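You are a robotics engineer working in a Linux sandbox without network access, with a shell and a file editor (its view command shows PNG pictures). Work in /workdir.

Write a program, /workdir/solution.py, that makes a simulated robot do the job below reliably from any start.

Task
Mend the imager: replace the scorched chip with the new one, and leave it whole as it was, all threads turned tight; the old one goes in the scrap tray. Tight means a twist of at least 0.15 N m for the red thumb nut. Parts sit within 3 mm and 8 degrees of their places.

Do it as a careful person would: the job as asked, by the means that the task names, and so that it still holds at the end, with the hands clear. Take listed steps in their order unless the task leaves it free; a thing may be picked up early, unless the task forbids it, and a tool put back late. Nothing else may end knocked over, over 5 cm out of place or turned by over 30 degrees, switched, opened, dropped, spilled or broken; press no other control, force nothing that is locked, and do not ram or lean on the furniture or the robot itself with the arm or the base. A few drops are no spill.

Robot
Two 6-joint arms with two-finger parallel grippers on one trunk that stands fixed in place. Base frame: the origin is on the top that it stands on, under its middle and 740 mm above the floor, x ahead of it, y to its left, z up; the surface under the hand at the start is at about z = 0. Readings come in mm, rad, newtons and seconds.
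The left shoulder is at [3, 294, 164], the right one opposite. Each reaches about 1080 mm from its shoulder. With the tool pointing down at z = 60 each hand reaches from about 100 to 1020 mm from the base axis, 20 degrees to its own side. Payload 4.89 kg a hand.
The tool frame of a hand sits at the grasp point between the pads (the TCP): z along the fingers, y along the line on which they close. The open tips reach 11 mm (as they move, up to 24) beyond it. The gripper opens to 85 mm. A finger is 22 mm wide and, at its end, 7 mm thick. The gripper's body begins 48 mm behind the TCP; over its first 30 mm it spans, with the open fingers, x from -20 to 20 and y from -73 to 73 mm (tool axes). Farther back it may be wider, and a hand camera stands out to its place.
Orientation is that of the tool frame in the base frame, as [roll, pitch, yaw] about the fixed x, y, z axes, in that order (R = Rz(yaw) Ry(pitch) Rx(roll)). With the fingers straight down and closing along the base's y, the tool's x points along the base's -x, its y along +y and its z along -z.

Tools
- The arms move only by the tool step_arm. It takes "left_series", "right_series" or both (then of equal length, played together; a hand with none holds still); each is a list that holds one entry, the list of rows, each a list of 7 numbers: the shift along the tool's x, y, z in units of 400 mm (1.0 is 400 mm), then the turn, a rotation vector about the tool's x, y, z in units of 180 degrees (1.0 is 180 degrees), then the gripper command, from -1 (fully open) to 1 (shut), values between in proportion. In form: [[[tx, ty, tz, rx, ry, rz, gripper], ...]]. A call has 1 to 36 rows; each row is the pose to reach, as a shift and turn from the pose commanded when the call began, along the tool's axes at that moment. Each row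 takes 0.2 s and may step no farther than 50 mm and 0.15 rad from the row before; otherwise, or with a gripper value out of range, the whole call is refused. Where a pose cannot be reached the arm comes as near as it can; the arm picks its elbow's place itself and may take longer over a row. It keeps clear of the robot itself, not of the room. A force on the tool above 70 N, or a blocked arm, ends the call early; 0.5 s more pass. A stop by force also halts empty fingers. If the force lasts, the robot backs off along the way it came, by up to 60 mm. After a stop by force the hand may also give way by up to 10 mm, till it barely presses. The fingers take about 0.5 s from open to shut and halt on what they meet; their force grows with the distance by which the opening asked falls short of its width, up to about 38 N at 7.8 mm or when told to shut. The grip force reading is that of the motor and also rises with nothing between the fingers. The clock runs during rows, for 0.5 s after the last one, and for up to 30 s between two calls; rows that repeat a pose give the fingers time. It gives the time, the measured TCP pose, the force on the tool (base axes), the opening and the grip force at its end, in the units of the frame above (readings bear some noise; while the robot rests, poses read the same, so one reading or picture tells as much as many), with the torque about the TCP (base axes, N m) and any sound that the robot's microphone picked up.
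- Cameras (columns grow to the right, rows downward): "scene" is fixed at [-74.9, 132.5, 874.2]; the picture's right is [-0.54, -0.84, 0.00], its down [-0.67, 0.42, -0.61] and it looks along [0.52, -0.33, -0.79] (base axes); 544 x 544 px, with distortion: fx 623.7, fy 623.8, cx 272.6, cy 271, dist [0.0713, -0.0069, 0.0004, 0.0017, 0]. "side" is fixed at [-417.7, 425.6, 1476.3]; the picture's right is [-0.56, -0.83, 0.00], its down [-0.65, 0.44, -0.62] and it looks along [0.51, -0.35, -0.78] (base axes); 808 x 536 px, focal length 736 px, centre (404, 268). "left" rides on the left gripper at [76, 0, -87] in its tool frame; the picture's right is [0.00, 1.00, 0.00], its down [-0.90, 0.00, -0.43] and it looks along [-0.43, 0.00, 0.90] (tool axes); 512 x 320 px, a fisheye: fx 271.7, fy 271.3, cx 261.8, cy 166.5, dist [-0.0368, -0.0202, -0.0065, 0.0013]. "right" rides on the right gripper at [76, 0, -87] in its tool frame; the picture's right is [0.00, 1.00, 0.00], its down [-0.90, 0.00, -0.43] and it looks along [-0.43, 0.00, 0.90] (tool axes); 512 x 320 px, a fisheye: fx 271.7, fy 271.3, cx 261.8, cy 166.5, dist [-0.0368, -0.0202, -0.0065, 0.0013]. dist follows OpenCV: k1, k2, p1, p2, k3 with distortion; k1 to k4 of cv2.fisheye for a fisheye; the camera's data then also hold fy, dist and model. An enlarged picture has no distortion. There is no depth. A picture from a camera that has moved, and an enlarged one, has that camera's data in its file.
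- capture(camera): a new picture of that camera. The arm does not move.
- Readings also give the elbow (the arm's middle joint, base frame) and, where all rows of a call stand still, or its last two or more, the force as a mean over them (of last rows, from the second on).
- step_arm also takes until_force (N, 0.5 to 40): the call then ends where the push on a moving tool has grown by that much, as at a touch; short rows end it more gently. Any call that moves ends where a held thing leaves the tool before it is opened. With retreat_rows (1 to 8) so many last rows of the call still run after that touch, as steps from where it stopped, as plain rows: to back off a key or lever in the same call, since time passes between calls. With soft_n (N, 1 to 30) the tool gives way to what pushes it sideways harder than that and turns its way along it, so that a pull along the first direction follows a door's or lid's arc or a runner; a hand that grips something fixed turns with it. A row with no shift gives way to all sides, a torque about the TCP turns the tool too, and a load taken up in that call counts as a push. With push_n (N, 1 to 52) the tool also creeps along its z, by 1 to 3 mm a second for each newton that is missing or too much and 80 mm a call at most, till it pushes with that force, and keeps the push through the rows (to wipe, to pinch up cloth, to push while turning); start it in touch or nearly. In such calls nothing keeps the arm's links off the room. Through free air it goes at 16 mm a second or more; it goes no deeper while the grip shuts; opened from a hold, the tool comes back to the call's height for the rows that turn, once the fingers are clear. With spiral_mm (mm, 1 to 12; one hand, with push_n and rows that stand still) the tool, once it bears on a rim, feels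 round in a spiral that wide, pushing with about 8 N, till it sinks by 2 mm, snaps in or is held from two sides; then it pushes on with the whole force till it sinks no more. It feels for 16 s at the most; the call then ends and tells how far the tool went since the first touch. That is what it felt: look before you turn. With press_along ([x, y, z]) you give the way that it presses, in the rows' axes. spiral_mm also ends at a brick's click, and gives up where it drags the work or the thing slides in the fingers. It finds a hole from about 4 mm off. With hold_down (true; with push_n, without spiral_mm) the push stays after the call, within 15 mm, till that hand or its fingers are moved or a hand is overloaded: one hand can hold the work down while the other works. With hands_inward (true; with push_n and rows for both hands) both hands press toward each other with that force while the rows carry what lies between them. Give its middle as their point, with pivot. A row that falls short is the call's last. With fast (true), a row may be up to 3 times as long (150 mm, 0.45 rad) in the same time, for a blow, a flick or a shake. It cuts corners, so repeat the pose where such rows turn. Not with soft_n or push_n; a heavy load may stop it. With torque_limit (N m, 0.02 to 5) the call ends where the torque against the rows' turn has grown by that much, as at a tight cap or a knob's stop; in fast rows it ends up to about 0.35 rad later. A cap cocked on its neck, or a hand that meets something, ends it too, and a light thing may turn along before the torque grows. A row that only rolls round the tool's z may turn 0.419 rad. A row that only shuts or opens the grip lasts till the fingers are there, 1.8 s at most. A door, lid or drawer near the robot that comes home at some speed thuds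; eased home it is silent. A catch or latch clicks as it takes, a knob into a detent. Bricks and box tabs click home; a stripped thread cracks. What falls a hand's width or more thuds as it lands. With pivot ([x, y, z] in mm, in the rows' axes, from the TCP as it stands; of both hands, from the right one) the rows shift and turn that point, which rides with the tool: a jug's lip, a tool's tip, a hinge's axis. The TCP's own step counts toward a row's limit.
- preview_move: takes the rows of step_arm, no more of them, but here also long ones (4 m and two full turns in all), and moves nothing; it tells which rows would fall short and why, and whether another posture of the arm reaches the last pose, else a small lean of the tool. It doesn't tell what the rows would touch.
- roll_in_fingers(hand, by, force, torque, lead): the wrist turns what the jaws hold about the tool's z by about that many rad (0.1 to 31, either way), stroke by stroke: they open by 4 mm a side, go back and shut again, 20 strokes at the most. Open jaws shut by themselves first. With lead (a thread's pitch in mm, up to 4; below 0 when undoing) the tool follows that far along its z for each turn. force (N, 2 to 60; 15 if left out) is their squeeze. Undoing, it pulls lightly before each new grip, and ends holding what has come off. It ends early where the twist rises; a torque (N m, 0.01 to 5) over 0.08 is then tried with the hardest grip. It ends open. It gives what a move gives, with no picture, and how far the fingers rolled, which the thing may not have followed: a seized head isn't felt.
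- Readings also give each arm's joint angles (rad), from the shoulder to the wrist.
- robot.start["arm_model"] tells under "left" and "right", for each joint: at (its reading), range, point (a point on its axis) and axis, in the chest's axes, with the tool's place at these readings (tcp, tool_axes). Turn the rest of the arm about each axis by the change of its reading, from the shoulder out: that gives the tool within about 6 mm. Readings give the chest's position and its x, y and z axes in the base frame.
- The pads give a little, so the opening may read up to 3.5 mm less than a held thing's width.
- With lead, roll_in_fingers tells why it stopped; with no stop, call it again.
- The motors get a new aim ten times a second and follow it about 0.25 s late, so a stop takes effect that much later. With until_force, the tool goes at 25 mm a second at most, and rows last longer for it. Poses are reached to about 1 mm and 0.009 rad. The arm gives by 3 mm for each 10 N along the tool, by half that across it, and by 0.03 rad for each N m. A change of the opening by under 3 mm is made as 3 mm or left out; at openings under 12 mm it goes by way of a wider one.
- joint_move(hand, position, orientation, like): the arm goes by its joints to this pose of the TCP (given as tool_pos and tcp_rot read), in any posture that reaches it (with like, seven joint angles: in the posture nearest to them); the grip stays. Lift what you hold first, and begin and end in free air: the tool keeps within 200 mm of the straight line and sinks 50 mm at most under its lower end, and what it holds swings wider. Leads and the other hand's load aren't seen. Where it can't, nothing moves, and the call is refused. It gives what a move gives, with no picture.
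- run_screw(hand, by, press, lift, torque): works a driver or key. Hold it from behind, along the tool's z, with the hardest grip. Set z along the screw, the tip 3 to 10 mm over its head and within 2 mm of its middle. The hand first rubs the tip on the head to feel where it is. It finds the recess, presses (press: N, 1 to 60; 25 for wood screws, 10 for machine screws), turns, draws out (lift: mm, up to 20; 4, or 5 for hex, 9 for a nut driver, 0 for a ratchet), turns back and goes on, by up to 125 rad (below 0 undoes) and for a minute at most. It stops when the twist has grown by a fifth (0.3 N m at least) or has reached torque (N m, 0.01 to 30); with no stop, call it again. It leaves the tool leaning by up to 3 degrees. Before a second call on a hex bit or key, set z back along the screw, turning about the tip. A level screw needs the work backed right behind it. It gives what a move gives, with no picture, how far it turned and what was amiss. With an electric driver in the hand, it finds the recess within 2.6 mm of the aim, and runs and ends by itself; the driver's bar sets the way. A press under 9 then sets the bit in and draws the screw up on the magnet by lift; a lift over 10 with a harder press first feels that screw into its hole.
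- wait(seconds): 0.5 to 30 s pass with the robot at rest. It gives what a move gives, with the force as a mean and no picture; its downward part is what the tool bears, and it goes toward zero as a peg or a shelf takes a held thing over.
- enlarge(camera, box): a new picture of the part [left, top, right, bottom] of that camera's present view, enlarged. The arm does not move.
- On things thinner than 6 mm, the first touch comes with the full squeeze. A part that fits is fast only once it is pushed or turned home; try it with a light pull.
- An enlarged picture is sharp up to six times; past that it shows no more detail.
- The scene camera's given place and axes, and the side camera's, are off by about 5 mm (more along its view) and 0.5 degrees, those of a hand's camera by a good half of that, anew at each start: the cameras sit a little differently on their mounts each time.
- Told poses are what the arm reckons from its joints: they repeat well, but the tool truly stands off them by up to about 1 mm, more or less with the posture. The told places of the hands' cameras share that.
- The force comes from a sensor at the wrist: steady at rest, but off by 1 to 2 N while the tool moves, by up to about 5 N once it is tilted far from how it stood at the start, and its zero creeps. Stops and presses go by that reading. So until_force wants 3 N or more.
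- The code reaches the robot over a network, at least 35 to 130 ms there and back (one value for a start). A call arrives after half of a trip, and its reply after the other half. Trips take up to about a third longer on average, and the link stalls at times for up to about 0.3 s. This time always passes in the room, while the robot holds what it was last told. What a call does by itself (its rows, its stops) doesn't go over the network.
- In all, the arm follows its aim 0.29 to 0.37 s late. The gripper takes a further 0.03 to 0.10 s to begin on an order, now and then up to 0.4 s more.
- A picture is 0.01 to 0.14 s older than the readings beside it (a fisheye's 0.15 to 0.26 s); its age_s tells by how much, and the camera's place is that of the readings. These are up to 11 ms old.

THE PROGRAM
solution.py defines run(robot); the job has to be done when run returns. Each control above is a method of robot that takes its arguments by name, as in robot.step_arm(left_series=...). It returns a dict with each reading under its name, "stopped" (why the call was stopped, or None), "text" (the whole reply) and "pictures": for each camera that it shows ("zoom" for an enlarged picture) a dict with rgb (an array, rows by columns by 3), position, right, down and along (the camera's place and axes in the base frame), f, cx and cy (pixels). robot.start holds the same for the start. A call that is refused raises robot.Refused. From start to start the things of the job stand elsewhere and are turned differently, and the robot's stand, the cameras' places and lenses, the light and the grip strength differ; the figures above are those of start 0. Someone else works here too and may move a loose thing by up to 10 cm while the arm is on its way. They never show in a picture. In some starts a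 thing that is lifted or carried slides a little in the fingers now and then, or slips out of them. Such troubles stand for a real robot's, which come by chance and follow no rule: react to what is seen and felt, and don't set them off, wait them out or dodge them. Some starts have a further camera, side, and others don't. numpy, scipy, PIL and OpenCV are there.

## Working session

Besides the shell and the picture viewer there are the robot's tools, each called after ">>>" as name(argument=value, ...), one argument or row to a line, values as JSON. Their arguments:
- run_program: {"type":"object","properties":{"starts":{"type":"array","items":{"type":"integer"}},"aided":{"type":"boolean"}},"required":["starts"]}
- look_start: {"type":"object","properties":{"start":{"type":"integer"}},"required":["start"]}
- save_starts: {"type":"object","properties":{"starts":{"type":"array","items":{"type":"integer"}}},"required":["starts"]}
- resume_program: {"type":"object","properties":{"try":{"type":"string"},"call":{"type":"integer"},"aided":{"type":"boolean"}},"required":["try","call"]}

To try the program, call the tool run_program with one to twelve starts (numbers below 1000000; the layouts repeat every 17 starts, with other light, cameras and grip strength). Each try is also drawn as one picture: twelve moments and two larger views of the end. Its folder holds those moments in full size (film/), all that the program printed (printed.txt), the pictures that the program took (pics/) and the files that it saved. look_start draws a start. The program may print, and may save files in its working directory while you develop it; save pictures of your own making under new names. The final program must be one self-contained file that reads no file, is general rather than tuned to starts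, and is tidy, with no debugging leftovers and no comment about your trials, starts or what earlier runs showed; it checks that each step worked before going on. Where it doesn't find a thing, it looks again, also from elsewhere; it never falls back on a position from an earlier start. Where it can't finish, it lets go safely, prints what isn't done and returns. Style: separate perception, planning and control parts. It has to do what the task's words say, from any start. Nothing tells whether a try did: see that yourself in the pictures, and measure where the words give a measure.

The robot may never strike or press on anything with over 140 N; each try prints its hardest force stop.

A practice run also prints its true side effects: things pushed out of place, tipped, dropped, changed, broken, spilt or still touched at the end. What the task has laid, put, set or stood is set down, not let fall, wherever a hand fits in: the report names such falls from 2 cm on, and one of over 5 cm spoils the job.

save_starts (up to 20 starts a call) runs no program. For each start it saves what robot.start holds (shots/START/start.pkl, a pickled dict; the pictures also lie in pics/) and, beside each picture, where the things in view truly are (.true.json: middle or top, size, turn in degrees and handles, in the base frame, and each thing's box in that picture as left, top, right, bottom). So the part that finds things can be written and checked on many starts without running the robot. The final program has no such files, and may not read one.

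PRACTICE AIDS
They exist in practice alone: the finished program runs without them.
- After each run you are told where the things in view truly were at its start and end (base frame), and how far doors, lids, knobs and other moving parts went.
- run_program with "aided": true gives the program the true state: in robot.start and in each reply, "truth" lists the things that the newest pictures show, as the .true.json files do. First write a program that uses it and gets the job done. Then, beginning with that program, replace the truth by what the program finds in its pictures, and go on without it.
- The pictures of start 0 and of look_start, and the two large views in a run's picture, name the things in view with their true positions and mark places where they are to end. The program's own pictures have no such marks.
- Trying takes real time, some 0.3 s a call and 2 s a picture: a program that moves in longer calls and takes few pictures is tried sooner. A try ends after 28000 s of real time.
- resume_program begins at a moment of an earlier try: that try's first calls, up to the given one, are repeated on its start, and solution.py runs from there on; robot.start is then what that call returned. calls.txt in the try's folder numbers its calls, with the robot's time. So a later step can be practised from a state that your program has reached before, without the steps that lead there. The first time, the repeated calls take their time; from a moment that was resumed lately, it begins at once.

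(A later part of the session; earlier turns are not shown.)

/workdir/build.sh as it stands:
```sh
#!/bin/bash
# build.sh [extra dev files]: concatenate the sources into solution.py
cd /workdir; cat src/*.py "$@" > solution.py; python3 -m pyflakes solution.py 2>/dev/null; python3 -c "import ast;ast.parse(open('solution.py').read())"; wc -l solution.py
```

```bash
cd /workdir && cat src/30_view.py src/33_ground.py src/35_fit.py
```

```text
# --------------------------------------------------------------------------------------
# Perception: pictures
# --------------------------------------------------------------------------------------

TABLE_TONE = ((-0.2, -0.15, -9), (0.155, 0.145, 9))
GREY = 0.37  # the redness of grey, set against the table's
BEARINGS = 8


def sample(image, pixels):
    pixels = np.asarray(pixels, np.float32)
    return cv2.remap(image, pixels[..., 0], pixels[..., 1], cv2.INTER_LINEAR).astype(float)


def tone_of(rgb):
    """Redness, blueness and brightness, set against the table's so that the light drops out; and how dim that is."""
    red, green, blue = cv2.split(np.log(rgb + 14))
    tone = np.dstack([red - green, blue - green, green])
    table = (tone[..., 0] < -0.15) & (np.abs(tone[..., 1]) < 0.25)
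    light = np.median(tone[table | ~table.any()], axis=0)
    return np.float16(tone - light), np.clip(1.3 * (4.4 - light[2]), 0, 1.2)


class View:
    """An undistorted picture of the hand camera, with where the hand stood and how wide it was open."""

    def __init__(self, picture, tool, gap, mount):
        self.rgb = picture["rgb"]
        self.focal = picture["f"]
        self.centre = np.array([picture["cx"], picture["cy"]])
        self.size = np.array(self.rgb.shape[1::-1])
        axes = np.column_stack([picture["right"], picture["down"], picture["along"]])
        self.told = pose(picture["position"], Rotation.from_matrix(axes).as_matrix())
        self.hand = (Shape(boxes=fingers(gap)), tool)
        self.remount(mount)
        smooth = self.blurred(0.9)
        self.slopes = [np.int16(cv2.Sobel(smooth, cv2.CV_32F, 1 - k, k, scale=8).round()) for k in (0, 1)]
        self.grain = max(16, np.median(norm(np.dstack(self.slopes).astype(np.float32), axis=2)))
        self.tone, self.dimness = tone_of(self.blurred(1.3))

    def blurred(self, by):
        return cv2.GaussianBlur(self.rgb.astype(np.float32), (0, 0), by)

    def remount(self, mount):
        """Correct the camera's told pose by how it truly sits on its mount."""
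        self.camera = self.told @ mount
        self.eye = self.camera[:3, 3]

    def project(self, points):
        seen = (points - self.eye) @ self.camera[:3, :3]
        return self.focal * seen[..., :2] / np.maximum(seen[..., 2:], 1.0) + self.centre

    def cells(self, points):
        """The row and column that show each point; those outside of the picture fall on its border."""
        pixels = np.clip(self.project(points) + 0.5, 0, self.size - 1).astype(int)
        return pixels[..., 1], pixels[..., 0]

    def screen(self, things):
        """For each pixel, the height below which some (shape, pose) pairs may hide what lies there."""
        heights = np.full(self.rgb.shape[:2], -np.inf, np.float32)
        for piece in pieces_of(things):
            outline = cv2.convexHull(self.project(piece).astype(np.int32))
            cv2.fillConvexPoly(heights, outline, float(piece[:, 2].max()))
        return heights

    @cached_property
    def open(self):
        """Which pixels lie inside the border and beside the fingers."""
        return np.pad(np.isinf(self.screen([self.hand]))[2:-2, 2:-2], 2)

    def tinted(self, bounds, deepened=True):
        """Which pixels have a tone. In dim light sheen washes out the things' colours, so deepened ones count too."""
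        tone = np.float32(self.tone)
        within = cv2.inRange(tone, *bounds)
        if deepened and self.dimness:
            within |= cv2.inRange(tone + np.float32(self.dimness * (tone * (1, 1, 0) - (GREY, 0, 0.5))), *bounds)
        return (within > 0) & self.open

    @cached_property
    def edge_distances(self):
        """For each bearing, how far each pixel is from an edge that runs that way."""
        edges = cv2.Canny(*self.slopes, 1.5 * self.grain, 3 * self.grain, L2gradient=True) > 0
        by_x, by_y = np.float32(self.slopes)
        doubled = np.arctan2(-2 * (by_x * by_y).sum(2), (by_y ** 2 - by_x ** 2).sum(2))
        runs = [edges & (np.cos(doubled - 2 * np.pi * k / BEARINGS) > 0.78) for k in range(BEARINGS)]
        return np.uint8([cv2.distanceTransform(np.uint8(~run), cv2.DIST_L2, 3).clip(0, 255).round() for run in runs])

    def shows(self, points, others=()):
        """Which points are in the picture, hidden neither by the hand nor by other (shape, pose) pairs."""
        pixels = self.project(points)
        shown = ((pixels > 3) & (pixels < self.size - 4)).all(1)
        for shape, where in [self.hand, *others]:
            back = inv(where)
            shown[shown] = ~shape.hides(apply(back, points[shown]), apply(back, self.eye), margin=0.4)
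        return shown

    def match(self, shape, where, reach, others=()):
        """Seek each visible edge of a shape in the picture, up to so many pixels to either side.

        Gives the edge points (shape frame), their normals in the picture, where along these the
        picture's edge lies, how far that is from the shape's edge, and its clearness (0 to 1).
        """
        lines = shape.edges_seen_from(apply(inv(where), self.eye))
        points, ways = np.hsplit(lines[self.shows(apply(where, lines[:, :3]), others)], 2)
        if not len(points):
            return points, np.zeros((0, 2)), np.zeros(0), np.zeros(0), np.zeros(0)
        pixels = self.project(apply(where, points))
        along = self.project(apply(where, points + 0.1 * ways)) - pixels
        normals = along[:, ::-1] * (1, -1) / np.maximum(norm(along, axis=1, keepdims=True), 1e-9)
        steps = np.arange(-reach - 0.5, reach + 0.51, 0.5)
        probes = pixels[:, None] + steps[:, None] * normals[:, None]
        by_x, by_y = (sample(slope, probes) for slope in self.slopes)
        nx, ny = normals[:, 0, None, None], normals[:, 1, None, None]
        across, askew = ((by_x * nx + by_y * ny) ** 2).sum(2), ((by_x * ny - by_y * nx) ** 2).sum(2)
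        strength = np.sqrt(np.maximum(across - 3 * askew, 0))
        before, here, after = strength[:, :-2], strength[:, 1:-1], strength[:, 2:]
        clear = (here >= before) * (here > after) * here ** 2 / (here ** 2 + (3 * self.grain) ** 2)
        merit = clear * here ** 0.25 * np.exp(-(steps[1:-1] / reach) ** 2)
        best = (np.arange(len(points)), merit.argmax(1))
        bend = np.minimum(before[best] - 2 * here[best] + after[best], -1e-6)
        offsets = steps[1:-1][best[1]] + np.clip(0.25 * (before[best] - after[best]) / bend, -0.25, 0.25)
        return points, normals, (pixels * normals).sum(1) + offsets, offsets, clear[best]


# --------------------------------------------------------------------------------------
# Perception: a map of heights
# --------------------------------------------------------------------------------------

CELL = 2.0
MAP_CORNER = np.array([-150.0, -800.0])
MAP_SIZE = (500, 560)
MAP = np.dstack([*(np.indices(MAP_SIZE) * CELL + MAP_CORNER[:, None, None]), np.zeros(MAP_SIZE)])


def under(grid, points):
    """What a map holds below each point."""
    index = np.clip((points[..., :2] - MAP_CORNER) / CELL + 0.5, 0, np.array(MAP_SIZE) - 1).astype(int)
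    return grid[index[..., 0], index[..., 1]]


def overlap(heights, points):
    """How far some points would have to rise to be clear; below zero if they are."""
    return (under(heights, points) - points[..., 2]).max(-1)


def distance_from(place):
    return norm(MAP[..., :2] - place[:2], axis=2)


def distance_to(mask):
    return cv2.distanceTransform((~mask).astype(np.uint8), cv2.DIST_L2, 5) * CELL


def widened(heights, margin):
    width = 1 + 2 * round(margin / CELL)
    return cv2.dilate(heights, cv2.getStructuringElement(cv2.MORPH_ELLIPSE, (width, width)))


def heights_of(things):
    """A map of the tops of some (shape, pose) pairs."""
    heights = np.zeros(MAP_SIZE, np.float32)
    for piece in pieces_of(things):
        outline = np.round(16 * (piece[:, 1::-1] - MAP_CORNER[::-1]) / CELL).astype(np.int32)
        cv2.fillConvexPoly(heights, cv2.convexHull(outline), float(piece[:, 2].max()), shift=4)
    return heights


class Ground:
    """Where the table has been seen bare, and how high to reckon with whatever else stands on it."""

    TALLEST = 280

    def __init__(self, arm_base):
        self.trunk, self.shoulder = distance_from(np.zeros(2)) < 45, distance_from(arm_base) < 70
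        self.ceiling = np.where(self.shoulder, 90, self.TALLEST).astype(np.float32)
        self.barred = np.zeros(MAP_SIZE, bool)
        self.tall = self.trunk | self.shoulder
        self.strange = np.zeros(MAP_SIZE, np.float32)

    def carve(self, view):
        """Nothing reaches up into a line of sight that ends on the bare table."""
        table = ndimage.binary_opening(view.tinted(TABLE_TONE, deepened=False), iterations=2)
        near = distance_from(view.eye) < 1.5 * view.eye[2]
        for height in range(0, self.TALLEST, 12):
            cells = near & (self.ceiling > height)
            self.ceiling[cells] = np.where(table[view.cells(MAP[cells] + height * UP)], height, self.ceiling[cells])

    def learn(self, views, things):
        """Take in some views. What is neither table nor a known thing is low if it is narrow, and tall if wide."""
        for view in views:
            self.carve(view)
        self.ceiling[distance_to(heights_of(things) > 0) < 5] = 0
        self.ceiling[self.trunk] = self.TALLEST
        taken = ndimage.binary_opening(self.ceiling > 0, iterations=3, border_value=1) | self.shoulder
        self.tall = taken & (distance_to(distance_to(~taken) > 42) < 60) | self.trunk
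        self.strange = np.where(self.tall, self.ceiling, np.float32(11) * taken)

    @property
    def low(self):
        """Where the things of the job may be."""
        return distance_to(self.tall) > 12

    def nearest_wall(self, place):
        """The nearest spot that no look has yet shown to be anything but a wall."""
        away = np.where((self.strange == self.TALLEST) & ~self.trunk, distance_from(place), np.inf)
        return MAP[np.unravel_index(away.argmin(), MAP_SIZE)]

    def bar(self, place, radius):
        """Put nothing more where something unseen was in the way."""
        self.barred |= distance_from(place) < radius

    def heights(self, things):
        return np.maximum(self.strange, heights_of(things))


# --------------------------------------------------------------------------------------
# Perception: finding things in pictures
# --------------------------------------------------------------------------------------

ANY_WAY = (3, 3, 3, 0.1, 0.1, 0.1)
LEVEL = (3, 3, 1e-3, 1e-5, 1e-5, 0.1)
IN_FINGERS = (3, 0.4, 2, 0.01, 0.06, 0.01)


def adjust(views, things, spread, others=(), reaches=(6, 4, 3, 2)):
    """Find the numbers that best lay shapes on the edges in the views.

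    things(numbers) gives the (shape, pose) pairs; spread tells how far each number may well be from 0.
    """
    spread = np.asarray(spread, float)
    scaled = np.zeros(len(spread))
    for reach in reaches:
        placed = things(scaled * spread)
        matches = [(k, view, view.match(*thing, reach, [*others, *placed[:k], *placed[k + 1:]]))
                   for view in views for k, thing in enumerate(placed)]

        def misses(trial):
            tried = things(trial * spread)
            return np.concatenate([(view.project(apply(tried[k][1], points)) * normals).sum(1) - goal
                                   for k, view, (points, normals, goal, _, _) in matches])

        clear = np.concatenate([match[4] for _, _, match in matches])
        for _ in range(3):
            miss = misses(scaled)
            slopes = np.column_stack([(misses(scaled + step) - miss) / 1e-2 for step in 1e-2 * np.eye(len(spread))])
            weights = 0.3 * clear / (1 + (miss / (0.3 * reach)) ** 2)
            scaled -= np.linalg.solve(slopes.T @ (weights[:, None] * slopes) + np.eye(len(spread)),
                                      slopes.T @ (weights * miss) + scaled)
    return scaled * spread


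def agreement(views, shape, where, others=()):
    """The share of a shape's visible edges that the views bear out: less if most are hidden, more in dim light."""
    matches = [view.match(shape, where, 2, others) for view in views]
    merit = np.concatenate([clear * (np.abs(offsets) < 1.6) for _, _, _, offsets, clear in matches])
    facing = sum(len(shape.edges_seen_from(apply(inv(where), view.eye))) for view in views)
    return merit.sum() / max(len(merit), 0.7 * facing) * (1 + 0.17 * np.mean([view.dimness for view in views]))


def tint(views, thing, where, others=()):
    """The share of a thing's visible skin that has its tone."""
    points = apply(where, thing.skin)
    tinted = np.concatenate([view.tinted(thing.tone)[view.cells(points[view.shows(points, others)])]
                             for view in views])
    return tinted.mean() if len(tinted) else 0.5


def attitude(thing, ups):
    """How likely a thing is to lie with such directions of its own upward: best upright, or else on a flat side."""
    ups = np.asarray(ups)[..., None, :]
    if thing.round:
        ups = np.stack([-np.hypot(ups[..., 0], ups[..., 1]), 0 * ups[..., 1], ups[..., 2]], -1)
    elif thing.reversible:
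        ups = np.abs(ups)
    rests = np.array([rest[2, :3] for rest in thing.rests])
    off = angle_between((ups * rests).sum(-1), 1)
    return ((1 - 0.2 * np.tanh(off / 0.5) ** 2) * (0.92 + 0.08 * rests[:, 2])).max(-1)


def soundness(thing, where, others):
    """A thing neither lies inside others nor floats higher than something unknown below could hold it."""
    outline = apply(where, thing.shape.outline)
    core = outline + 2.5 * (apply(where, thing.shape.centre) - outline) / thing.shape.radius
    inside = core[:, 2] < -1.5
    for shape, there in others:
        inside |= shape.contains(apply(inv(there), core))
    floating = -overlap(widened(heights_of(others), 2), outline)
    return 1 / (1 + (inside.mean() / 0.2) ** 2) / (1 + (max(0, floating - 11) / 10) ** 2)


@dataclass
class Sighting:
    pose: np.ndarray
    merit: float


def refine(views, thing, guess, spread, others=(), axes=np.eye(3)):
    """Lay a thing on the views from a close guess, letting it shift along and turn about the given axes."""
    frame = pose(apply(guess, thing.shape.centre), axes)
    by = adjust(views, lambda trial: [(thing.shape, moved(guess, frame, trial))], spread, others)
    where = moved(guess, frame, by)
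    return Sighting(where, agreement(views, thing.shape, where, others))


def find_lying(views, thing, guess, others, spread=ANY_WAY):
    """Refine a guess at a thing that lies somewhere, and weigh its tone and how well it could lie so."""
    seen = refine(views, thing, guess, spread if thing.grips else LEVEL, others)
    seen.merit *= min(1, 0.3 + 1.2 * tint(views, thing, seen.pose, others))
    seen.merit *= attitude(thing, seen.pose[2, :3]) * soundness(thing, seen.pose, others)
    return seen


class Swarm:
    """Many rough guesses at a thing's pose, which are weighed all at once."""

    def __init__(self, views, thing, turns, centres, others=(), support=None):
        self.views, self.thing, self.turns, self.centres, self.support = views, thing, turns, centres, support
        self.priors = np.ones(len(centres))
        self.tints = [cv2.GaussianBlur(view.tinted(thing.tone).astype(np.float32), (0, 0), 1.5) for view in views]
        self.screens = [np.where(view.open, view.screen(others) - 4, np.inf) for view in views]

    def _placed(self, offsets):
        return offsets @ self.turns.transpose(0, 2, 1) + self.centres[:, None]

    def weigh(self, slack):
        """Sort the guesses by how near their edges lie to the pictures', and by how they cover the thing's tone."""
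        shape = self.thing.shape
        skin = self._placed(self.thing.skin - shape.centre)
        outline = self._placed(shape.outline - shape.centre)
        around = self._placed(1.7 * (shape.outline[::4] - shape.centre))
        hits, counts = np.zeros((2, 3, len(self.centres)))
        for view, tinted, screen in zip(self.views, self.tints, self.screens):
            toward = view.eye - self.centres
            sketch = shape.sketches[((toward[:, None] @ self.turns)[:, 0] @ shape.SIDES.T).argmax(1)]
            edges = self._placed(sketch[..., :3])
            along = view.project(self._placed(sketch[..., :3] + sketch[..., 3:])) - view.project(edges)
            bearing = np.round(np.arctan2(along[..., 1], along[..., 0]) * BEARINGS / np.pi).astype(int) % BEARINGS
            leeway = 0.7 + slack * view.focal / norm(toward, axis=1, keepdims=True)
            for k, points in enumerate((edges, skin, around)):
                cells = view.cells(points)
                shown = points[..., 2] > screen[cells]
                found = tinted[cells] if k else 1 / (1 + (view.edge_distances[(bearing, *cells)] / leeway) ** 2)
                hits[k] += (shown * found).mean(1)
                counts[k] += shown.mean(1)
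        on_edges, on_skin, on_around = hits / (counts + 0.4)
        priors = 1 - 0.6 * on_around ** 2
        if self.support is not None:
            priors *= plausibility(outline, self.support, 4 + 2 * slack)
        order = np.argsort(-on_edges * (0.25 + on_skin) * priors * attitude(self.thing, self.turns[:, 2]))
        self.turns, self.centres, self.priors = self.turns[order], self.centres[order], priors[order]

    def leaders(self, count, apart, turned):
        """The best guesses that differ from all better ones by so many mm or such an angle, half at most in a spot."""
        free, chosen = np.ones(len(self.centres), bool), []
        while free.any() and len(chosen) < count:
            k = free.argmax()
            chosen.append(k)
            away = norm(self.centres - self.centres[k], axis=1)
            cosines = np.einsum("nij,ij->nj", self.turns, self.turns[k])
            same = (away < apart) & (cosines[:, 2] > np.cos(turned))
            if not self.thing.round:
                same &= np.abs(cosines[:, 0]) > np.cos(turned)
            free &= ~same & (away > 30 if (away[chosen] < 30).sum() >= count / 2 else True)
        return chosen

    def breed(self, count, slack, spread, random):
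        """Replace the guesses by the leading ones and scattered copies of them."""
        turned = slack / self.thing.shape.radius
        parents = self.leaders(count, 2 * slack, min(3 * turned, 0.6))
        scatter = random.normal(size=(30, len(parents), 6)) * random.random((30, 1, 1)) * (np.array(spread) > 0.01)
        scatter[0] = 0
        scatter, parents = scatter.reshape(-1, 6), np.tile(parents, 30)
        self.centres = self.centres[parents] + slack * scatter[:, :3]
        self.turns = Rotation.from_rotvec(1.5 * turned * scatter[:, 3:]).as_matrix() @ self.turns[parents]

    def pose(self, index):
        return pose(self.centres[index], self.turns[index]) @ pose(-self.thing.shape.centre)


def plausibility(outlines, support, slack):
    """A thing neither floats nor lies inside others, and is likelier low than high."""
    clearance = outlines[..., 2] - under(support, outlines)
    amiss = np.maximum(clearance.min(-1), 0) + np.maximum(-np.median(clearance, axis=-1), 0)
    return 1 / (1 + (amiss / slack) ** 2) / (1 + outlines[..., 2].min(-1) / 500)


def likely_centres(views, thing, others, support, region):
    """Points in a region where the centre of a thing could be, and how well its tone shows round each."""
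    spots = MAP[::2, ::2][region[::2, ::2]]
    tops = under(widened(support, min(thing.shape.radius / 2, 25)), spots)
    lying = [apply(rest, thing.shape.centre)[2] for rest in thing.rests]
    centres = np.vstack([spots[z < tops + max(lying) + 3] + z * UP for z in np.arange(min(lying), 135, 6)])
    centres = centres[centres[:, 2] > under(support, centres)]
    reach = norm(thing.skin - thing.shape.centre, axis=1).min()
    hits = count = 0
    for view in views:
        width = 3 + 2 * int(reach * view.focal / view.eye[2])
        tinted = cv2.morphologyEx(view.tinted(thing.tone).astype(np.uint8), cv2.MORPH_OPEN, np.ones((3, 3)))
        cells = view.cells(centres)
        shown = view.open[cells] * (centres[:, 2] > view.screen(others)[cells]).astype(float)
        hits += shown * cv2.dilate(tinted, np.ones((width, width)))[cells]
        count += shown
    return centres, (hits / (count + 0.5)) ** 6 / (1 + (centres[:, 2] / 30) ** 2)


def search(views, thing, others, region):
    """Sightings of a thing that lies in a region of the map, on the table or on others; the likeliest first."""
    spread = ANY_WAY if thing.grips else LEVEL
    support = widened(heights_of(others if thing.grips else []), 2)
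    centres, chances = likely_centres(views, thing, others, support, region)
    if not chances.sum():
        return []
    random, count = np.random.default_rng(0), 6000
    rests = random.choice([rest[:3, :3] for rest in thing.rests + thing.rests[:1] * 2], count)
    tilts = random.normal(size=(count, 3)) * random.choice([0, 0.15, 0.5], (count, 1)) * bool(thing.grips)
    yaws = random.uniform(-np.pi, np.pi, (count, 1)) * UP
    swarm = Swarm(views, thing, (Rotation.from_rotvec(tilts) * Rotation.from_rotvec(yaws)).as_matrix() @ rests,
                  centres[random.choice(len(centres), count, p=chances / chances.sum())], others, support)
    swarm.weigh(5)
    for parents, slack in ((120, 6), (80, 5), (50, 4), (40, 3), (30, 2.2), (24, 1.6), (20, 1.1)):
        swarm.breed(parents, slack, spread, random)
        swarm.weigh(0.6 * slack)
    leaders = swarm.leaders(10, 4, 0.25)
    sightings = [find_lying(views, thing, swarm.pose(k), others) for k in leaders]
    return [sightings[k] for k in np.argsort(-swarm.priors[leaders] * [seen.merit for seen in sightings])]


def find_in_hand(view, part, expected, pinch, others):
    """A held part may have slid along the pads and swung about the point where they pinch it.

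    A nut that is seen end on looks much the same however it has swung, so it is given more credit for staying put.
    """
    tool = view.hand[1]
    frame = pose(apply(expected, pinch), tool[:3, :3])
    guesses = np.array([moved(expected, frame, (x, 0, z, 0, swing, 0)) for x, z, swing in itertools.product(
        np.arange(-15, 15.1, 1.5), np.arange(-3, 12.1, 1.5), np.arange(-0.56, 0.57, 0.07))])
    swarm = Swarm([view], part, guesses[:, :3, :3], guesses[:, :3, :3] @ part.shape.centre + guesses[:, :3, 3])
    swarm.weigh(0.8)
    unmoved, *slid = [refine([view], part, guess, IN_FINGERS, others, tool[:3, :3])
                      for guess in [expected, *map(swarm.pose, swarm.leaders(8, 2.5, 0.12))]]
    best = max(slid, key=lambda seen: seen.merit)
    end_on = part.round and abs(unit(view.eye - frame[:3, 3]) @ expected[:3, 2]) > 0.9
    return best if best.merit > (1.4 if end_on else 1.08) * unmoved.merit else unmoved


def settled(views, thing, seen, others):
    """The sighting made level on the table or in the tray, if the views bear that out as well."""
    centre = apply(seen.pose, thing.shape.centre)
    for floor in (0, TRAY_FLOOR):
        if seen.pose[2, 2] > np.cos(0.2) and abs(centre[2] - floor - thing.shape.centre[2]) < 2.5:
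            guess = level(*centre[:2], floor, yaw_of(seen.pose)) @ thing.rests[0]
            flat = find_lying(views, thing, guess, others, LEVEL)
            if flat.merit > 0.92 * seen.merit:
                return flat
    return seen


def lens_forward(views, shape, imager):
    """The imager's outline looks the same from both sides; the front is where the dark lens covers the base plate."""
    def brightness(where):
        points = apply(where, lattice(range(-9, 10, 3), (-39, -43, -47), (8,)))
        shades = [float(view.tone[..., 2][view.cells(point)])
                  for view in views for point in points[view.shows(points, [(shape, where)])]]
        return np.mean(shades or [0])
    return min((imager, imager @ level(0, 0, 0, np.pi)), key=brightness)


def pad_ripple(views, shape, where, others):
    """How far the ripple of a row of 13 pads stands out of the grain on the top face; middling if that is hidden."""
    ripples = []
    for view, side in itertools.product(views, (1, -1)):
        row = apply(where, lattice(np.arange(-19.5, 19.5, 0.5), side * np.arange(12, 15), (2 * shape.centre[2],)))
        if unit(view.eye - row[0]) @ where[:3, 2] > 0.3 and view.shows(row, others).all():
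            shades = sample(view.rgb, view.project(row.reshape(-1, 3, 3))).mean(1)
            waves = norm(np.fft.rfft((shades - shades.mean(0)).T * np.hanning(len(shades))), axis=0)
            ripples.append(waves[13] / (np.median(waves[7:23]) + 5))
    return np.mean(ripples or [1.9])


def pads_on_top(views, shape, where, others):
    """The outline of a chip or of the frame is the same upside down; its top is the face with the pads."""
    return max((where, shape.turned_over(where)), key=lambda side: pad_ripple(views, shape, side, others))


def calibrate(views, things, imager, mount, reaches):
    """How the camera sits on its mount, and where the imager stands, from views round the latter."""
    def placed(numbers):
        for view in views:
            view.remount(mount @ pose(numbers[:3], numbers[3:6]))
        return [(shape, imager @ level(*numbers[6:8], 0, numbers[8]) @ seat) for shape, seat in things]

    numbers = adjust(views, placed, (2, 2, 2, 0.005, 0.005, 0.005, 3, 3, 0.03), reaches=reaches)
    placed(numbers)
    return mount @ pose(numbers[:3], numbers[3:6]), imager @ level(*numbers[6:8], 0, numbers[8])
```

```bash
cd /workdir && ./build.sh && awk 'length > 120' solution.py; grep -n -i "truth\|open(\|pickle\|imwrite\|debug" solution.py; md5sum solution.py; tail -18 solution.py; df -h /workdir | tail -1
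```

```text
1875 solution.py
476:    def open(self):
bfd00ea18a23829bac23b8c9d5132c78  solution.py
                self.hand.let_go(hold.grip)
        self.arm.rise_to(220)


def run(robot):
    job = Job(robot)
    steps = job.steps()
    try:
        while steps:
            job.carry_out(*steps[0])
            steps.pop(0)
        print("The imager is mended.")
    except Exception as trouble:  # whatever it is, the hand still has to let go safely
        print(f"Stopped: {trouble}. Not done: {'; '.join(name for name, _, _ in steps)}.")
    try:
        job.withdraw()
    except (Mishap, robot.Refused) as trouble:
        print(f"The hand could not be drawn clear: {trouble}")
/dev/vda        252G  8.8G   73G  11% /
```

>>> run_program(
  starts=[1011,1012,1013,1014,1015,1016,1017,1018],
)

```text
start 1011: the program ran to its end; ended at 1230 s after 700 calls; force stops 0; side effects: none; picture: runs/047_start1011/film.png
truly, at the start (base frame, mm): new chip middle [123.0, -272.0, 5.0], turned 160.0 degrees; chip driver board middle [206.0, -147.0, 76.0], turned -45.0 degrees; backing plate middle [206.0, -147.0, 76.0], turned -45.0 degrees; finned chip cooler middle [206.0, -147.0, 90.0], turned -45.0 degrees; red thumb nut middle [180.0, -121.0, 101.0], turned -45.0 degrees; red thumb nut middle [233.0, -173.0, 101.0], turned -45.0 degrees; scrap tray top [414.0, -272.0, 4.0], turned -45.0 degrees; imager leaflet middle [443.0, 13.0, 133.0], turned -59.0 degrees; scrap tray middle [414.0, -272.0, 13.0], turned -45.0 degrees; chip carrier middle [311.0, -347.0, 6.0], turned -45.0 degrees
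truly, at the end (base frame, mm): new chip middle [206.0, -148.0, 57.0], turned 135.0 degrees; chip driver board middle [207.0, -147.0, 77.0], turned -45.0 degrees; backing plate middle [207.0, -147.0, 76.0], turned -45.0 degrees; finned chip cooler middle [207.0, -147.0, 90.0], turned -45.0 degrees; red thumb nut middle [180.0, -121.0, 101.0], turned -61.0 degrees; red thumb nut middle [233.0, -173.0, 101.0], turned 29.0 degrees; scorched chip middle [414.0, -272.0, 9.0], turned 15.0 degrees; scrap tray top [414.0, -272.0, 4.0], turned -45.0 degrees; imager leaflet middle [443.0, 13.0, 133.0], turned -59.0 degrees; chip carrier middle [311.0, -347.0, 6.0], turned -45.0 degrees; scrap tray middle [414.0, -272.0, 13.0], turned -45.0 degrees
thumb nut: the fingers did not close on the part; trying again
The imager is mended.

start 1012: the program ran to its end; ended at 1460 s after 800 calls; force stops 0; side effects: none; picture: runs/047_start1012/film.png
truly, at the start (base frame, mm): new chip middle [222.0, -331.0, 5.0], turned 100.0 degrees; chip driver board middle [242.0, -182.0, 76.0], turned -45.0 degrees; backing plate middle [242.0, -182.0, 76.0], turned -45.0 degrees; finned chip cooler middle [242.0, -182.0, 90.0], turned -45.0 degrees; red thumb nut middle [216.0, -156.0, 101.0], turned -45.0 degrees; red thumb nut middle [268.0, -209.0, 101.0], turned -45.0 degrees; scrap tray top [449.0, -308.0, 4.0], turned -45.0 degrees; imager leaflet middle [398.0, 57.0, 133.0], turned -32.0 degrees; chip carrier middle [346.0, -382.0, 6.0], turned -45.0 degrees; scrap tray middle [449.0, -308.0, 13.0], turned -45.0 degrees
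truly, at the end (base frame, mm): new chip middle [242.0, -183.0, 57.0], turned 135.0 degrees; chip driver board middle [241.0, -182.0, 77.0], turned -46.0 degrees; backing plate middle [242.0, -182.0, 76.0], turned -46.0 degrees; finned chip cooler middle [242.0, -182.0, 90.0], turned 135.0 degrees; red thumb nut middle [216.0, -156.0, 101.0], turned -39.0 degrees; red thumb nut middle [268.0, -209.0, 101.0], turned 116.0 degrees; scorched chip middle [449.0, -307.0, 9.0], turned -15.0 degrees; scrap tray top [449.0, -308.0, 4.0], turned -45.0 degrees; imager leaflet middle [398.0, 57.0, 133.0], turned -32.0 degrees; chip carrier middle [346.0, -383.0, 6.0], turned -44.0 degrees; scrap tray middle [449.0, -308.0, 13.0], turned -45.0 degrees
thumb nut: the part slipped out of the fingers; trying again
cooler: the part slipped out of the fingers; trying again
cooler: the part slipped out of the fingers; trying again
new chip: the part slipped out of the fingers; trying again
thumb nut: the fingers did not close on the part; trying again
The imager is mended.

start 1013: the program ran to its end; ended at 1200 s after 702 calls; force stops 0; side effects: none; picture: runs/047_start1013/film.png
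truly, at the start (base frame, mm): new chip middle [114.0, -267.0, 5.0], turned 64.0 degrees; chip driver board middle [171.0, -112.0, 76.0], turned -45.0 degrees; backing plate middle [171.0, -112.0, 76.0], turned -45.0 degrees; finned chip cooler middle [171.0, -112.0, 90.0], turned -45.0 degrees; red thumb nut middle [145.0, -86.0, 101.0], turned -45.0 degrees; red thumb nut middle [197.0, -138.0, 101.0], turned -45.0 degrees; scrap tray top [378.0, -237.0, 4.0], turned -45.0 degrees; imager leaflet middle [422.0, 23.0, 133.0], turned -35.0 degrees; scrap tray middle [378.0, -237.0, 13.0], turned -45.0 degrees
truly, at the end (base frame, mm): new chip middle [171.0, -112.0, 57.0], turned 134.0 degrees; chip driver board middle [171.0, -112.0, 77.0], turned -45.0 degrees; backing plate middle [171.0, -112.0, 76.0], turned -45.0 degrees; finned chip cooler middle [171.0, -111.0, 90.0], turned -45.0 degrees; red thumb nut middle [145.0, -86.0, 101.0], turned 126.0 degrees; red thumb nut middle [197.0, -138.0, 101.0], turned 80.0 degrees; scorched chip middle [392.0, -242.0, 20.0], turned 65.0 degrees; scrap tray top [378.0, -237.0, 4.0], turned -45.0 degrees; imager leaflet middle [422.0, 23.0, 133.0], turned -35.0 degrees; chip carrier middle [276.0, -311.0, 6.0], turned -45.0 degrees; scrap tray middle [378.0, -237.0, 13.0], turned -45.0 degrees
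scorched chip: the part slipped out of the fingers; trying again
scorched chip: the part slipped out of the fingers; trying again
cooler: the part slipped out of the fingers; trying again
The imager is mended.

start 1014: the program ran to its end; ended at 1185 s after 671 calls; force stops 0; side effects: none; picture: runs/047_start1014/film.png
truly, at the start (base frame, mm): new chip middle [411.0, -457.0, 5.0], turned 115.0 degrees; chip driver board middle [242.0, -182.0, 76.0], turned -45.0 degrees; backing plate middle [242.0, -182.0, 76.0], turned -45.0 degrees; finned chip cooler middle [242.0, -182.0, 90.0], turned -45.0 degrees; red thumb nut middle [216.0, -156.0, 101.0], turned -45.0 degrees; red thumb nut middle [268.0, -209.0, 101.0], turned -45.0 degrees; scrap tray top [449.0, -308.0, 4.0], turned -45.0 degrees; imager leaflet middle [302.0, 49.0, 133.0], turned -51.0 degrees; chip carrier middle [346.0, -382.0, 6.0], turned -45.0 degrees; scrap tray middle [449.0, -308.0, 13.0], turned -45.0 degrees
truly, at the end (base frame, mm): new chip middle [242.0, -182.0, 57.0], turned 135.0 degrees; chip driver board middle [242.0, -182.0, 77.0], turned -45.0 degrees; backing plate middle [242.0, -182.0, 76.0], turned -45.0 degrees; finned chip cooler middle [242.0, -182.0, 90.0], turned -45.0 degrees; red thumb nut middle [216.0, -156.0, 101.0], turned 89.0 degrees; red thumb nut middle [268.0, -209.0, 101.0], turned 70.0 degrees; scorched chip middle [449.0, -307.0, 9.0], turned -15.0 degrees; scrap tray top [449.0, -308.0, 4.0], turned -45.0 degrees; imager leaflet middle [302.0, 49.0, 133.0], turned -51.0 degrees; chip carrier middle [346.0, -382.0, 6.0], turned -45.0 degrees; scrap tray middle [449.0, -308.0, 13.0], turned -45.0 degrees
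contact frame: the part slipped out of the fingers; trying again
The imager is mended.

start 1015: the program ran to its end; ended at 1099 s after 657 calls; force stops 0; side effects: none; picture: runs/047_start1015/film.png
truly, at the start (base frame, mm): new chip middle [234.0, -338.0, 5.0], turned -101.0 degrees; chip driver board middle [242.0, -182.0, 76.0], turned -45.0 degrees; backing plate middle [242.0, -182.0, 76.0], turned -45.0 degrees; finned chip cooler middle [242.0, -182.0, 90.0], turned -45.0 degrees; red thumb nut middle [216.0, -156.0, 101.0], turned -45.0 degrees; red thumb nut middle [268.0, -209.0, 101.0], turned -45.0 degrees; scorched chip middle [242.0, -182.0, 57.0], turned -45.0 degrees; scrap tray top [449.0, -308.0, 4.0], turned -45.0 degrees; chip carrier middle [346.0, -382.0, 6.0], turned -45.0 degrees; scrap tray middle [449.0, -308.0, 13.0], turned -45.0 degrees; imager leaflet middle [305.0, 86.0, 133.0], turned -46.0 degrees
truly, at the end (base frame, mm): new chip middle [242.0, -182.0, 57.0], turned 135.0 degrees; chip driver board middle [242.0, -182.0, 77.0], turned -46.0 degrees; backing plate middle [242.0, -183.0, 76.0], turned -46.0 degrees; finned chip cooler middle [242.0, -182.0, 90.0], turned -46.0 degrees; red thumb nut middle [216.0, -156.0, 101.0], turned 102.0 degrees; red thumb nut middle [268.0, -209.0, 101.0], turned 63.0 degrees; scorched chip middle [449.0, -308.0, 9.0], turned -15.0 degrees; scrap tray top [449.0, -308.0, 4.0], turned -45.0 degrees; imager leaflet middle [305.0, 86.0, 133.0], turned -46.0 degrees; chip carrier middle [346.0, -382.0, 6.0], turned -45.0 degrees; scrap tray middle [449.0, -308.0, 13.0], turned -45.0 degrees
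The imager is mended.

start 1016: the program ran to its end; ended at 1293 s after 713 calls; force stops 0; side effects: none; picture: runs/047_start1016/film.png
truly, at the start (base frame, mm): new chip middle [214.0, -385.0, 5.0], turned -41.0 degrees; chip driver board middle [242.0, -182.0, 76.0], turned -45.0 degrees; backing plate middle [242.0, -182.0, 76.0], turned -45.0 degrees; finned chip cooler middle [242.0, -182.0, 90.0], turned -45.0 degrees; red thumb nut middle [216.0, -156.0, 101.0], turned -45.0 degrees; red thumb nut middle [268.0, -209.0, 101.0], turned -45.0 degrees; scrap tray top [449.0, -308.0, 4.0], turned -45.0 degrees; imager leaflet middle [324.0, 52.0, 133.0], turned -26.0 degrees; chip carrier middle [346.0, -382.0, 6.0], turned -45.0 degrees; scrap tray middle [449.0, -308.0, 13.0], turned -45.0 degrees
truly, at the end (base frame, mm): new chip middle [242.0, -182.0, 57.0], turned 135.0 degrees; chip driver board middle [242.0, -182.0, 77.0], turned -45.0 degrees; backing plate middle [241.0, -182.0, 76.0], turned -45.0 degrees; finned chip cooler middle [242.0, -182.0, 90.0], turned -45.0 degrees; red thumb nut middle [216.0, -156.0, 101.0], turned -21.0 degrees; red thumb nut middle [268.0, -209.0, 101.0], turned 53.0 degrees; scorched chip middle [449.0, -307.0, 9.0], turned -15.0 degrees; scrap tray top [449.0, -308.0, 4.0], turned -45.0 degrees; imager leaflet middle [324.0, 52.0, 133.0], turned -26.0 degrees; chip carrier middle [346.0, -382.0, 6.0], turned -45.0 degrees; scrap tray middle [449.0, -308.0, 13.0], turned -45.0 degrees
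thumb nut: the fingers did not close on the part; trying again
The imager is mended.

start 1017: the program ran to its end; ended at 1102 s after 635 calls; force stops 0; side effects: none; picture: runs/047_start1017/film.png
truly, at the start (base frame, mm): new chip middle [231.0, -198.0, 10.0], turned 98.0 degrees; chip driver board middle [171.0, -112.0, 76.0], turned -45.0 degrees; backing plate middle [171.0, -112.0, 76.0], turned -45.0 degrees; finned chip cooler middle [171.0, -112.0, 90.0], turned -45.0 degrees; red thumb nut middle [145.0, -86.0, 101.0], turned -45.0 degrees; red thumb nut middle [197.0, -138.0, 101.0], turned -45.0 degrees; scrap tray top [124.0, -258.0, 4.0], turned -40.0 degrees; imager leaflet middle [391.0, 53.0, 133.0], turned -39.0 degrees; chip carrier middle [276.0, -311.0, 6.0], turned -45.0 degrees
truly, at the end (base frame, mm): new chip middle [171.0, -112.0, 57.0], turned 135.0 degrees; chip driver board middle [172.0, -112.0, 77.0], turned -45.0 degrees; backing plate middle [171.0, -112.0, 76.0], turned -46.0 degrees; finned chip cooler middle [171.0, -111.0, 90.0], turned -45.0 degrees; red thumb nut middle [145.0, -86.0, 101.0], turned 116.0 degrees; red thumb nut middle [197.0, -138.0, 101.0], turned 65.0 degrees; scorched chip middle [124.0, -258.0, 9.0], turned 81.0 degrees; scrap tray top [124.0, -258.0, 4.0], turned -40.0 degrees; scrap tray middle [124.0, -258.0, 13.0], turned -40.0 degrees; imager leaflet middle [391.0, 53.0, 133.0], turned -39.0 degrees; chip carrier middle [276.0, -311.0, 6.0], turned -45.0 degrees
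The imager is mended.

start 1018: the program ran to its end; ended at 960 s after 934 calls; force stops 0; side effects: none; picture: runs/047_start1018/film.png
truly, at the start (base frame, mm): new chip middle [224.0, -259.0, 11.0], turned 21.0 degrees; chip driver board middle [342.0, -100.0, 76.0], turned -90.0 degrees; backing plate middle [342.0, -100.0, 76.0], turned -90.0 degrees; finned chip cooler middle [342.0, -100.0, 90.0], turned -90.0 degrees; red thumb nut middle [342.0, -63.0, 101.0], turned -90.0 degrees; red thumb nut middle [342.0, -137.0, 101.0], turned -90.0 degrees; scrap tray top [374.0, -315.0, 4.0], turned -90.0 degrees; imager leaflet middle [617.0, -101.0, 133.0], turned -109.0 degrees; scrap tray middle [374.0, -315.0, 13.0], turned -90.0 degrees
truly, at the end (base frame, mm): new chip middle [342.0, -100.0, 57.0], turned 90.0 degrees; chip driver board middle [342.0, -100.0, 76.0], turned -90.0 degrees; backing plate middle [342.0, -101.0, 76.0], turned -90.0 degrees; finned chip cooler middle [342.0, -100.0, 90.0], turned -90.0 degrees; red thumb nut middle [239.0, -35.0, 16.0], turned 3.0 degrees; red thumb nut middle [193.0, 7.0, 16.0], turned -80.0 degrees; scorched chip middle [374.0, -315.0, 9.0], turned 180.0 degrees; scrap tray top [374.0, -315.0, 4.0], turned -90.0 degrees; chip carrier middle [263.0, -260.0, 6.0], turned -85.0 degrees; imager leaflet middle [617.0, -101.0, 133.0], turned -109.0 degrees; scrap tray middle [374.0, -315.0, 13.0], turned -90.0 degrees
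new chip: the part has slid in the fingers; trying again
thumb nut: the fingers did not close on the part; trying again
thumb nut: the arm could not reach a pose; trying again
thumb nut: the arm could not reach a pose; trying again
thumb nut: the arm could not reach a pose; trying again
thumb nut: the arm could not reach a pose; trying again
thumb nut: the arm could not reach a pose; trying again
thumb nut: the arm could not reach a pose; trying again
thumb nut: the arm could not reach a pose; trying again
thumb nut: the arm could not reach a pose; trying again
thumb nut: the arm could not reach a pose; trying again
thumb nut: the arm could not reach a pose; trying again
thumb nut: the arm could not reach a pose; trying again
thumb nut: the arm could not reach a pose; trying again
thumb nut: the arm could not reach a pose; trying again
thumb nut: the arm could not reach a pose; trying again
Stopped: the thumb nut could not be brought to its place. Not done: screw on the thumb nut; screw on the thumb nut; turn the thumb nuts tight.
The hand could not be drawn clear: the arm could not reach a pose
```

View /workdir/runs/047_start1018/film.png

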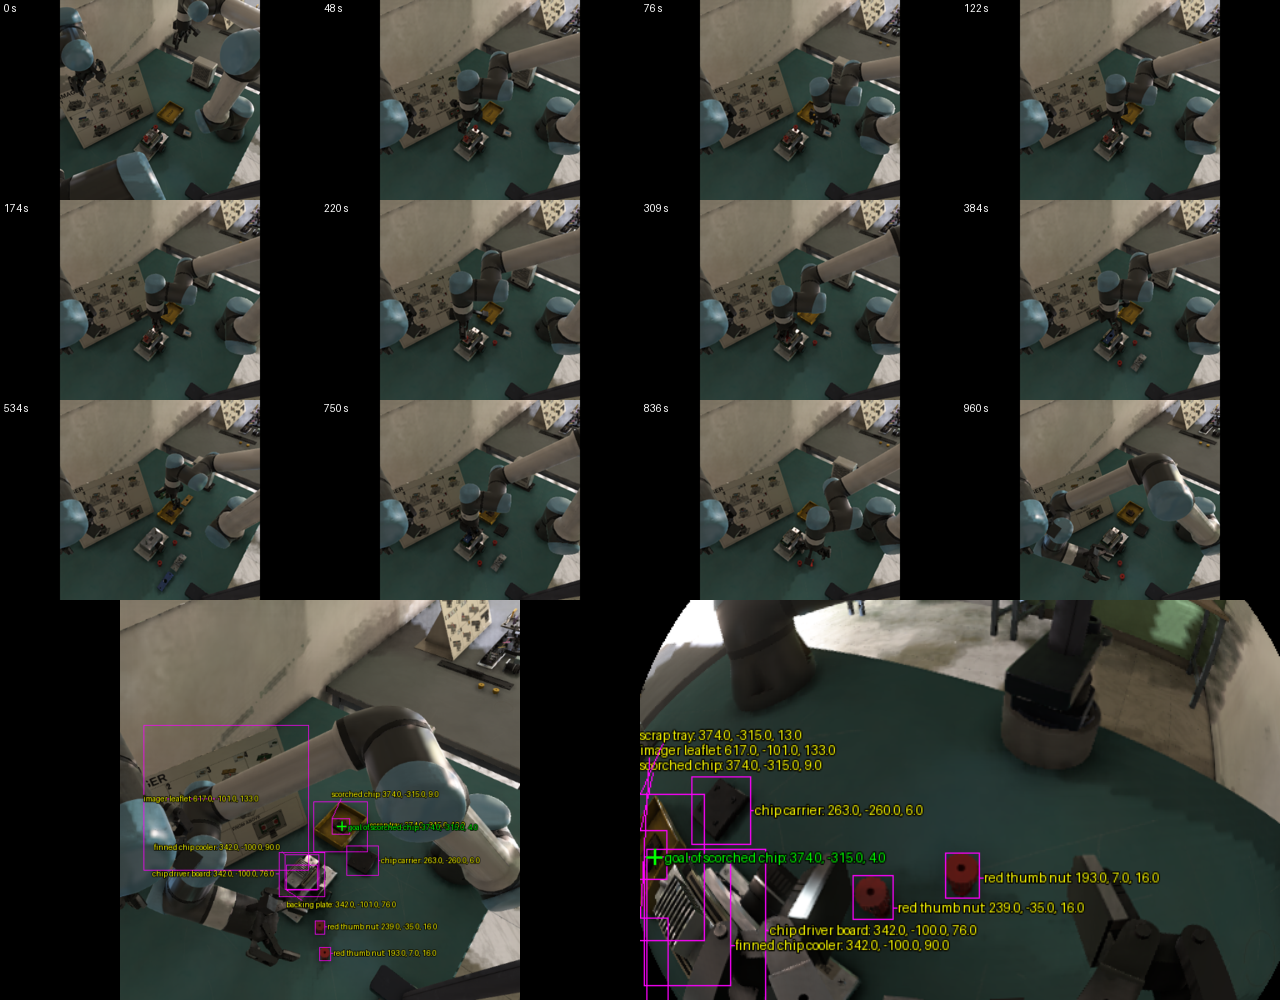

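```bash
cd /workdir && ls runs/047_start1018 | head; wc -l runs/047_start1018/calls.txt; grep -n -i "reach" runs/047_start1018/calls.txt | head -5 | cut -c1-400; sed -n 470,560p runs/047_start1018/calls.txt | cut -c1-220
```

```text
calls.txt
film
film.png
pics
printed.txt
solution.py
934 runs/047_start1018/calls.txt
470 846.3 s step_arm
471 846.4 s enlarge
472 852.7 s preview_move
473 855.4 s step_arm
474 857.0 s step_arm
475 860.0 s step_arm
476 861.4 s step_arm
477 861.5 s enlarge
478 864.7 s step_arm
479 864.9 s preview_move
480 869.3 s step_arm
481 869.4 s enlarge
482 871.1 s step_arm
483 874.9 s step_arm
484 876.3 s step_arm
485 877.9 s step_arm
486 878.0 s preview_move
487 878.1 s preview_move
488 878.2 s preview_move
489 878.4 s preview_move
490 878.5 s preview_move
491 878.6 s preview_move
492 878.7 s preview_move
493 878.9 s preview_move
494 879.0 s preview_move
495 879.1 s preview_move
496 879.2 s preview_move
497 879.4 s preview_move
498 879.5 s preview_move
499 879.6 s preview_move
500 879.7 s preview_move
501 879.9 s preview_move
502 880.0 s preview_move
503 880.1 s preview_move
504 880.2 s preview_move
505 880.3 s preview_move
506 880.4 s preview_move
507 880.6 s preview_move
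508 880.7 s preview_move
509 880.8 s preview_move
510 880.9 s preview_move
511 881.0 s preview_move
512 881.2 s preview_move
513 881.3 s preview_move
514 881.4 s preview_move
515 881.6 s preview_move
516 883.0 s step_arm
517 884.0 s step_arm
518 884.1 s preview_move
519 884.2 s preview_move
520 884.4 s preview_move
521 884.5 s preview_move
522 884.6 s preview_move
523 884.7 s preview_move
524 884.8 s preview_move
525 885.0 s preview_move
526 885.1 s preview_move
527 885.2 s preview_move
528 885.3 s preview_move
529 885.5 s preview_move
530 885.6 s preview_move
531 885.7 s preview_move
532 885.8 s preview_move
533 885.9 s preview_move
534 886.0 s preview_move
535 886.2 s preview_move
536 886.3 s preview_move
537 886.4 s preview_move
538 886.6 s preview_move
539 886.7 s preview_move
540 886.8 s preview_move
541 886.9 s preview_move
542 887.0 s preview_move
543 887.2 s preview_move
544 887.3 s preview_move
545 887.4 s preview_move
546 887.5 s preview_move
547 887.7 s preview_move
548 888.7 s step_arm
549 889.7 s step_arm
550 889.8 s preview_move
551 889.9 s preview_move
552 890.1 s preview_move
553 890.2 s preview_move
554 890.4 s preview_move
555 890.5 s preview_move
556 890.6 s preview_move
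557 890.7 s preview_move
558 890.9 s preview_move
559 891.0 s preview_move
560 891.1 s preview_move
```

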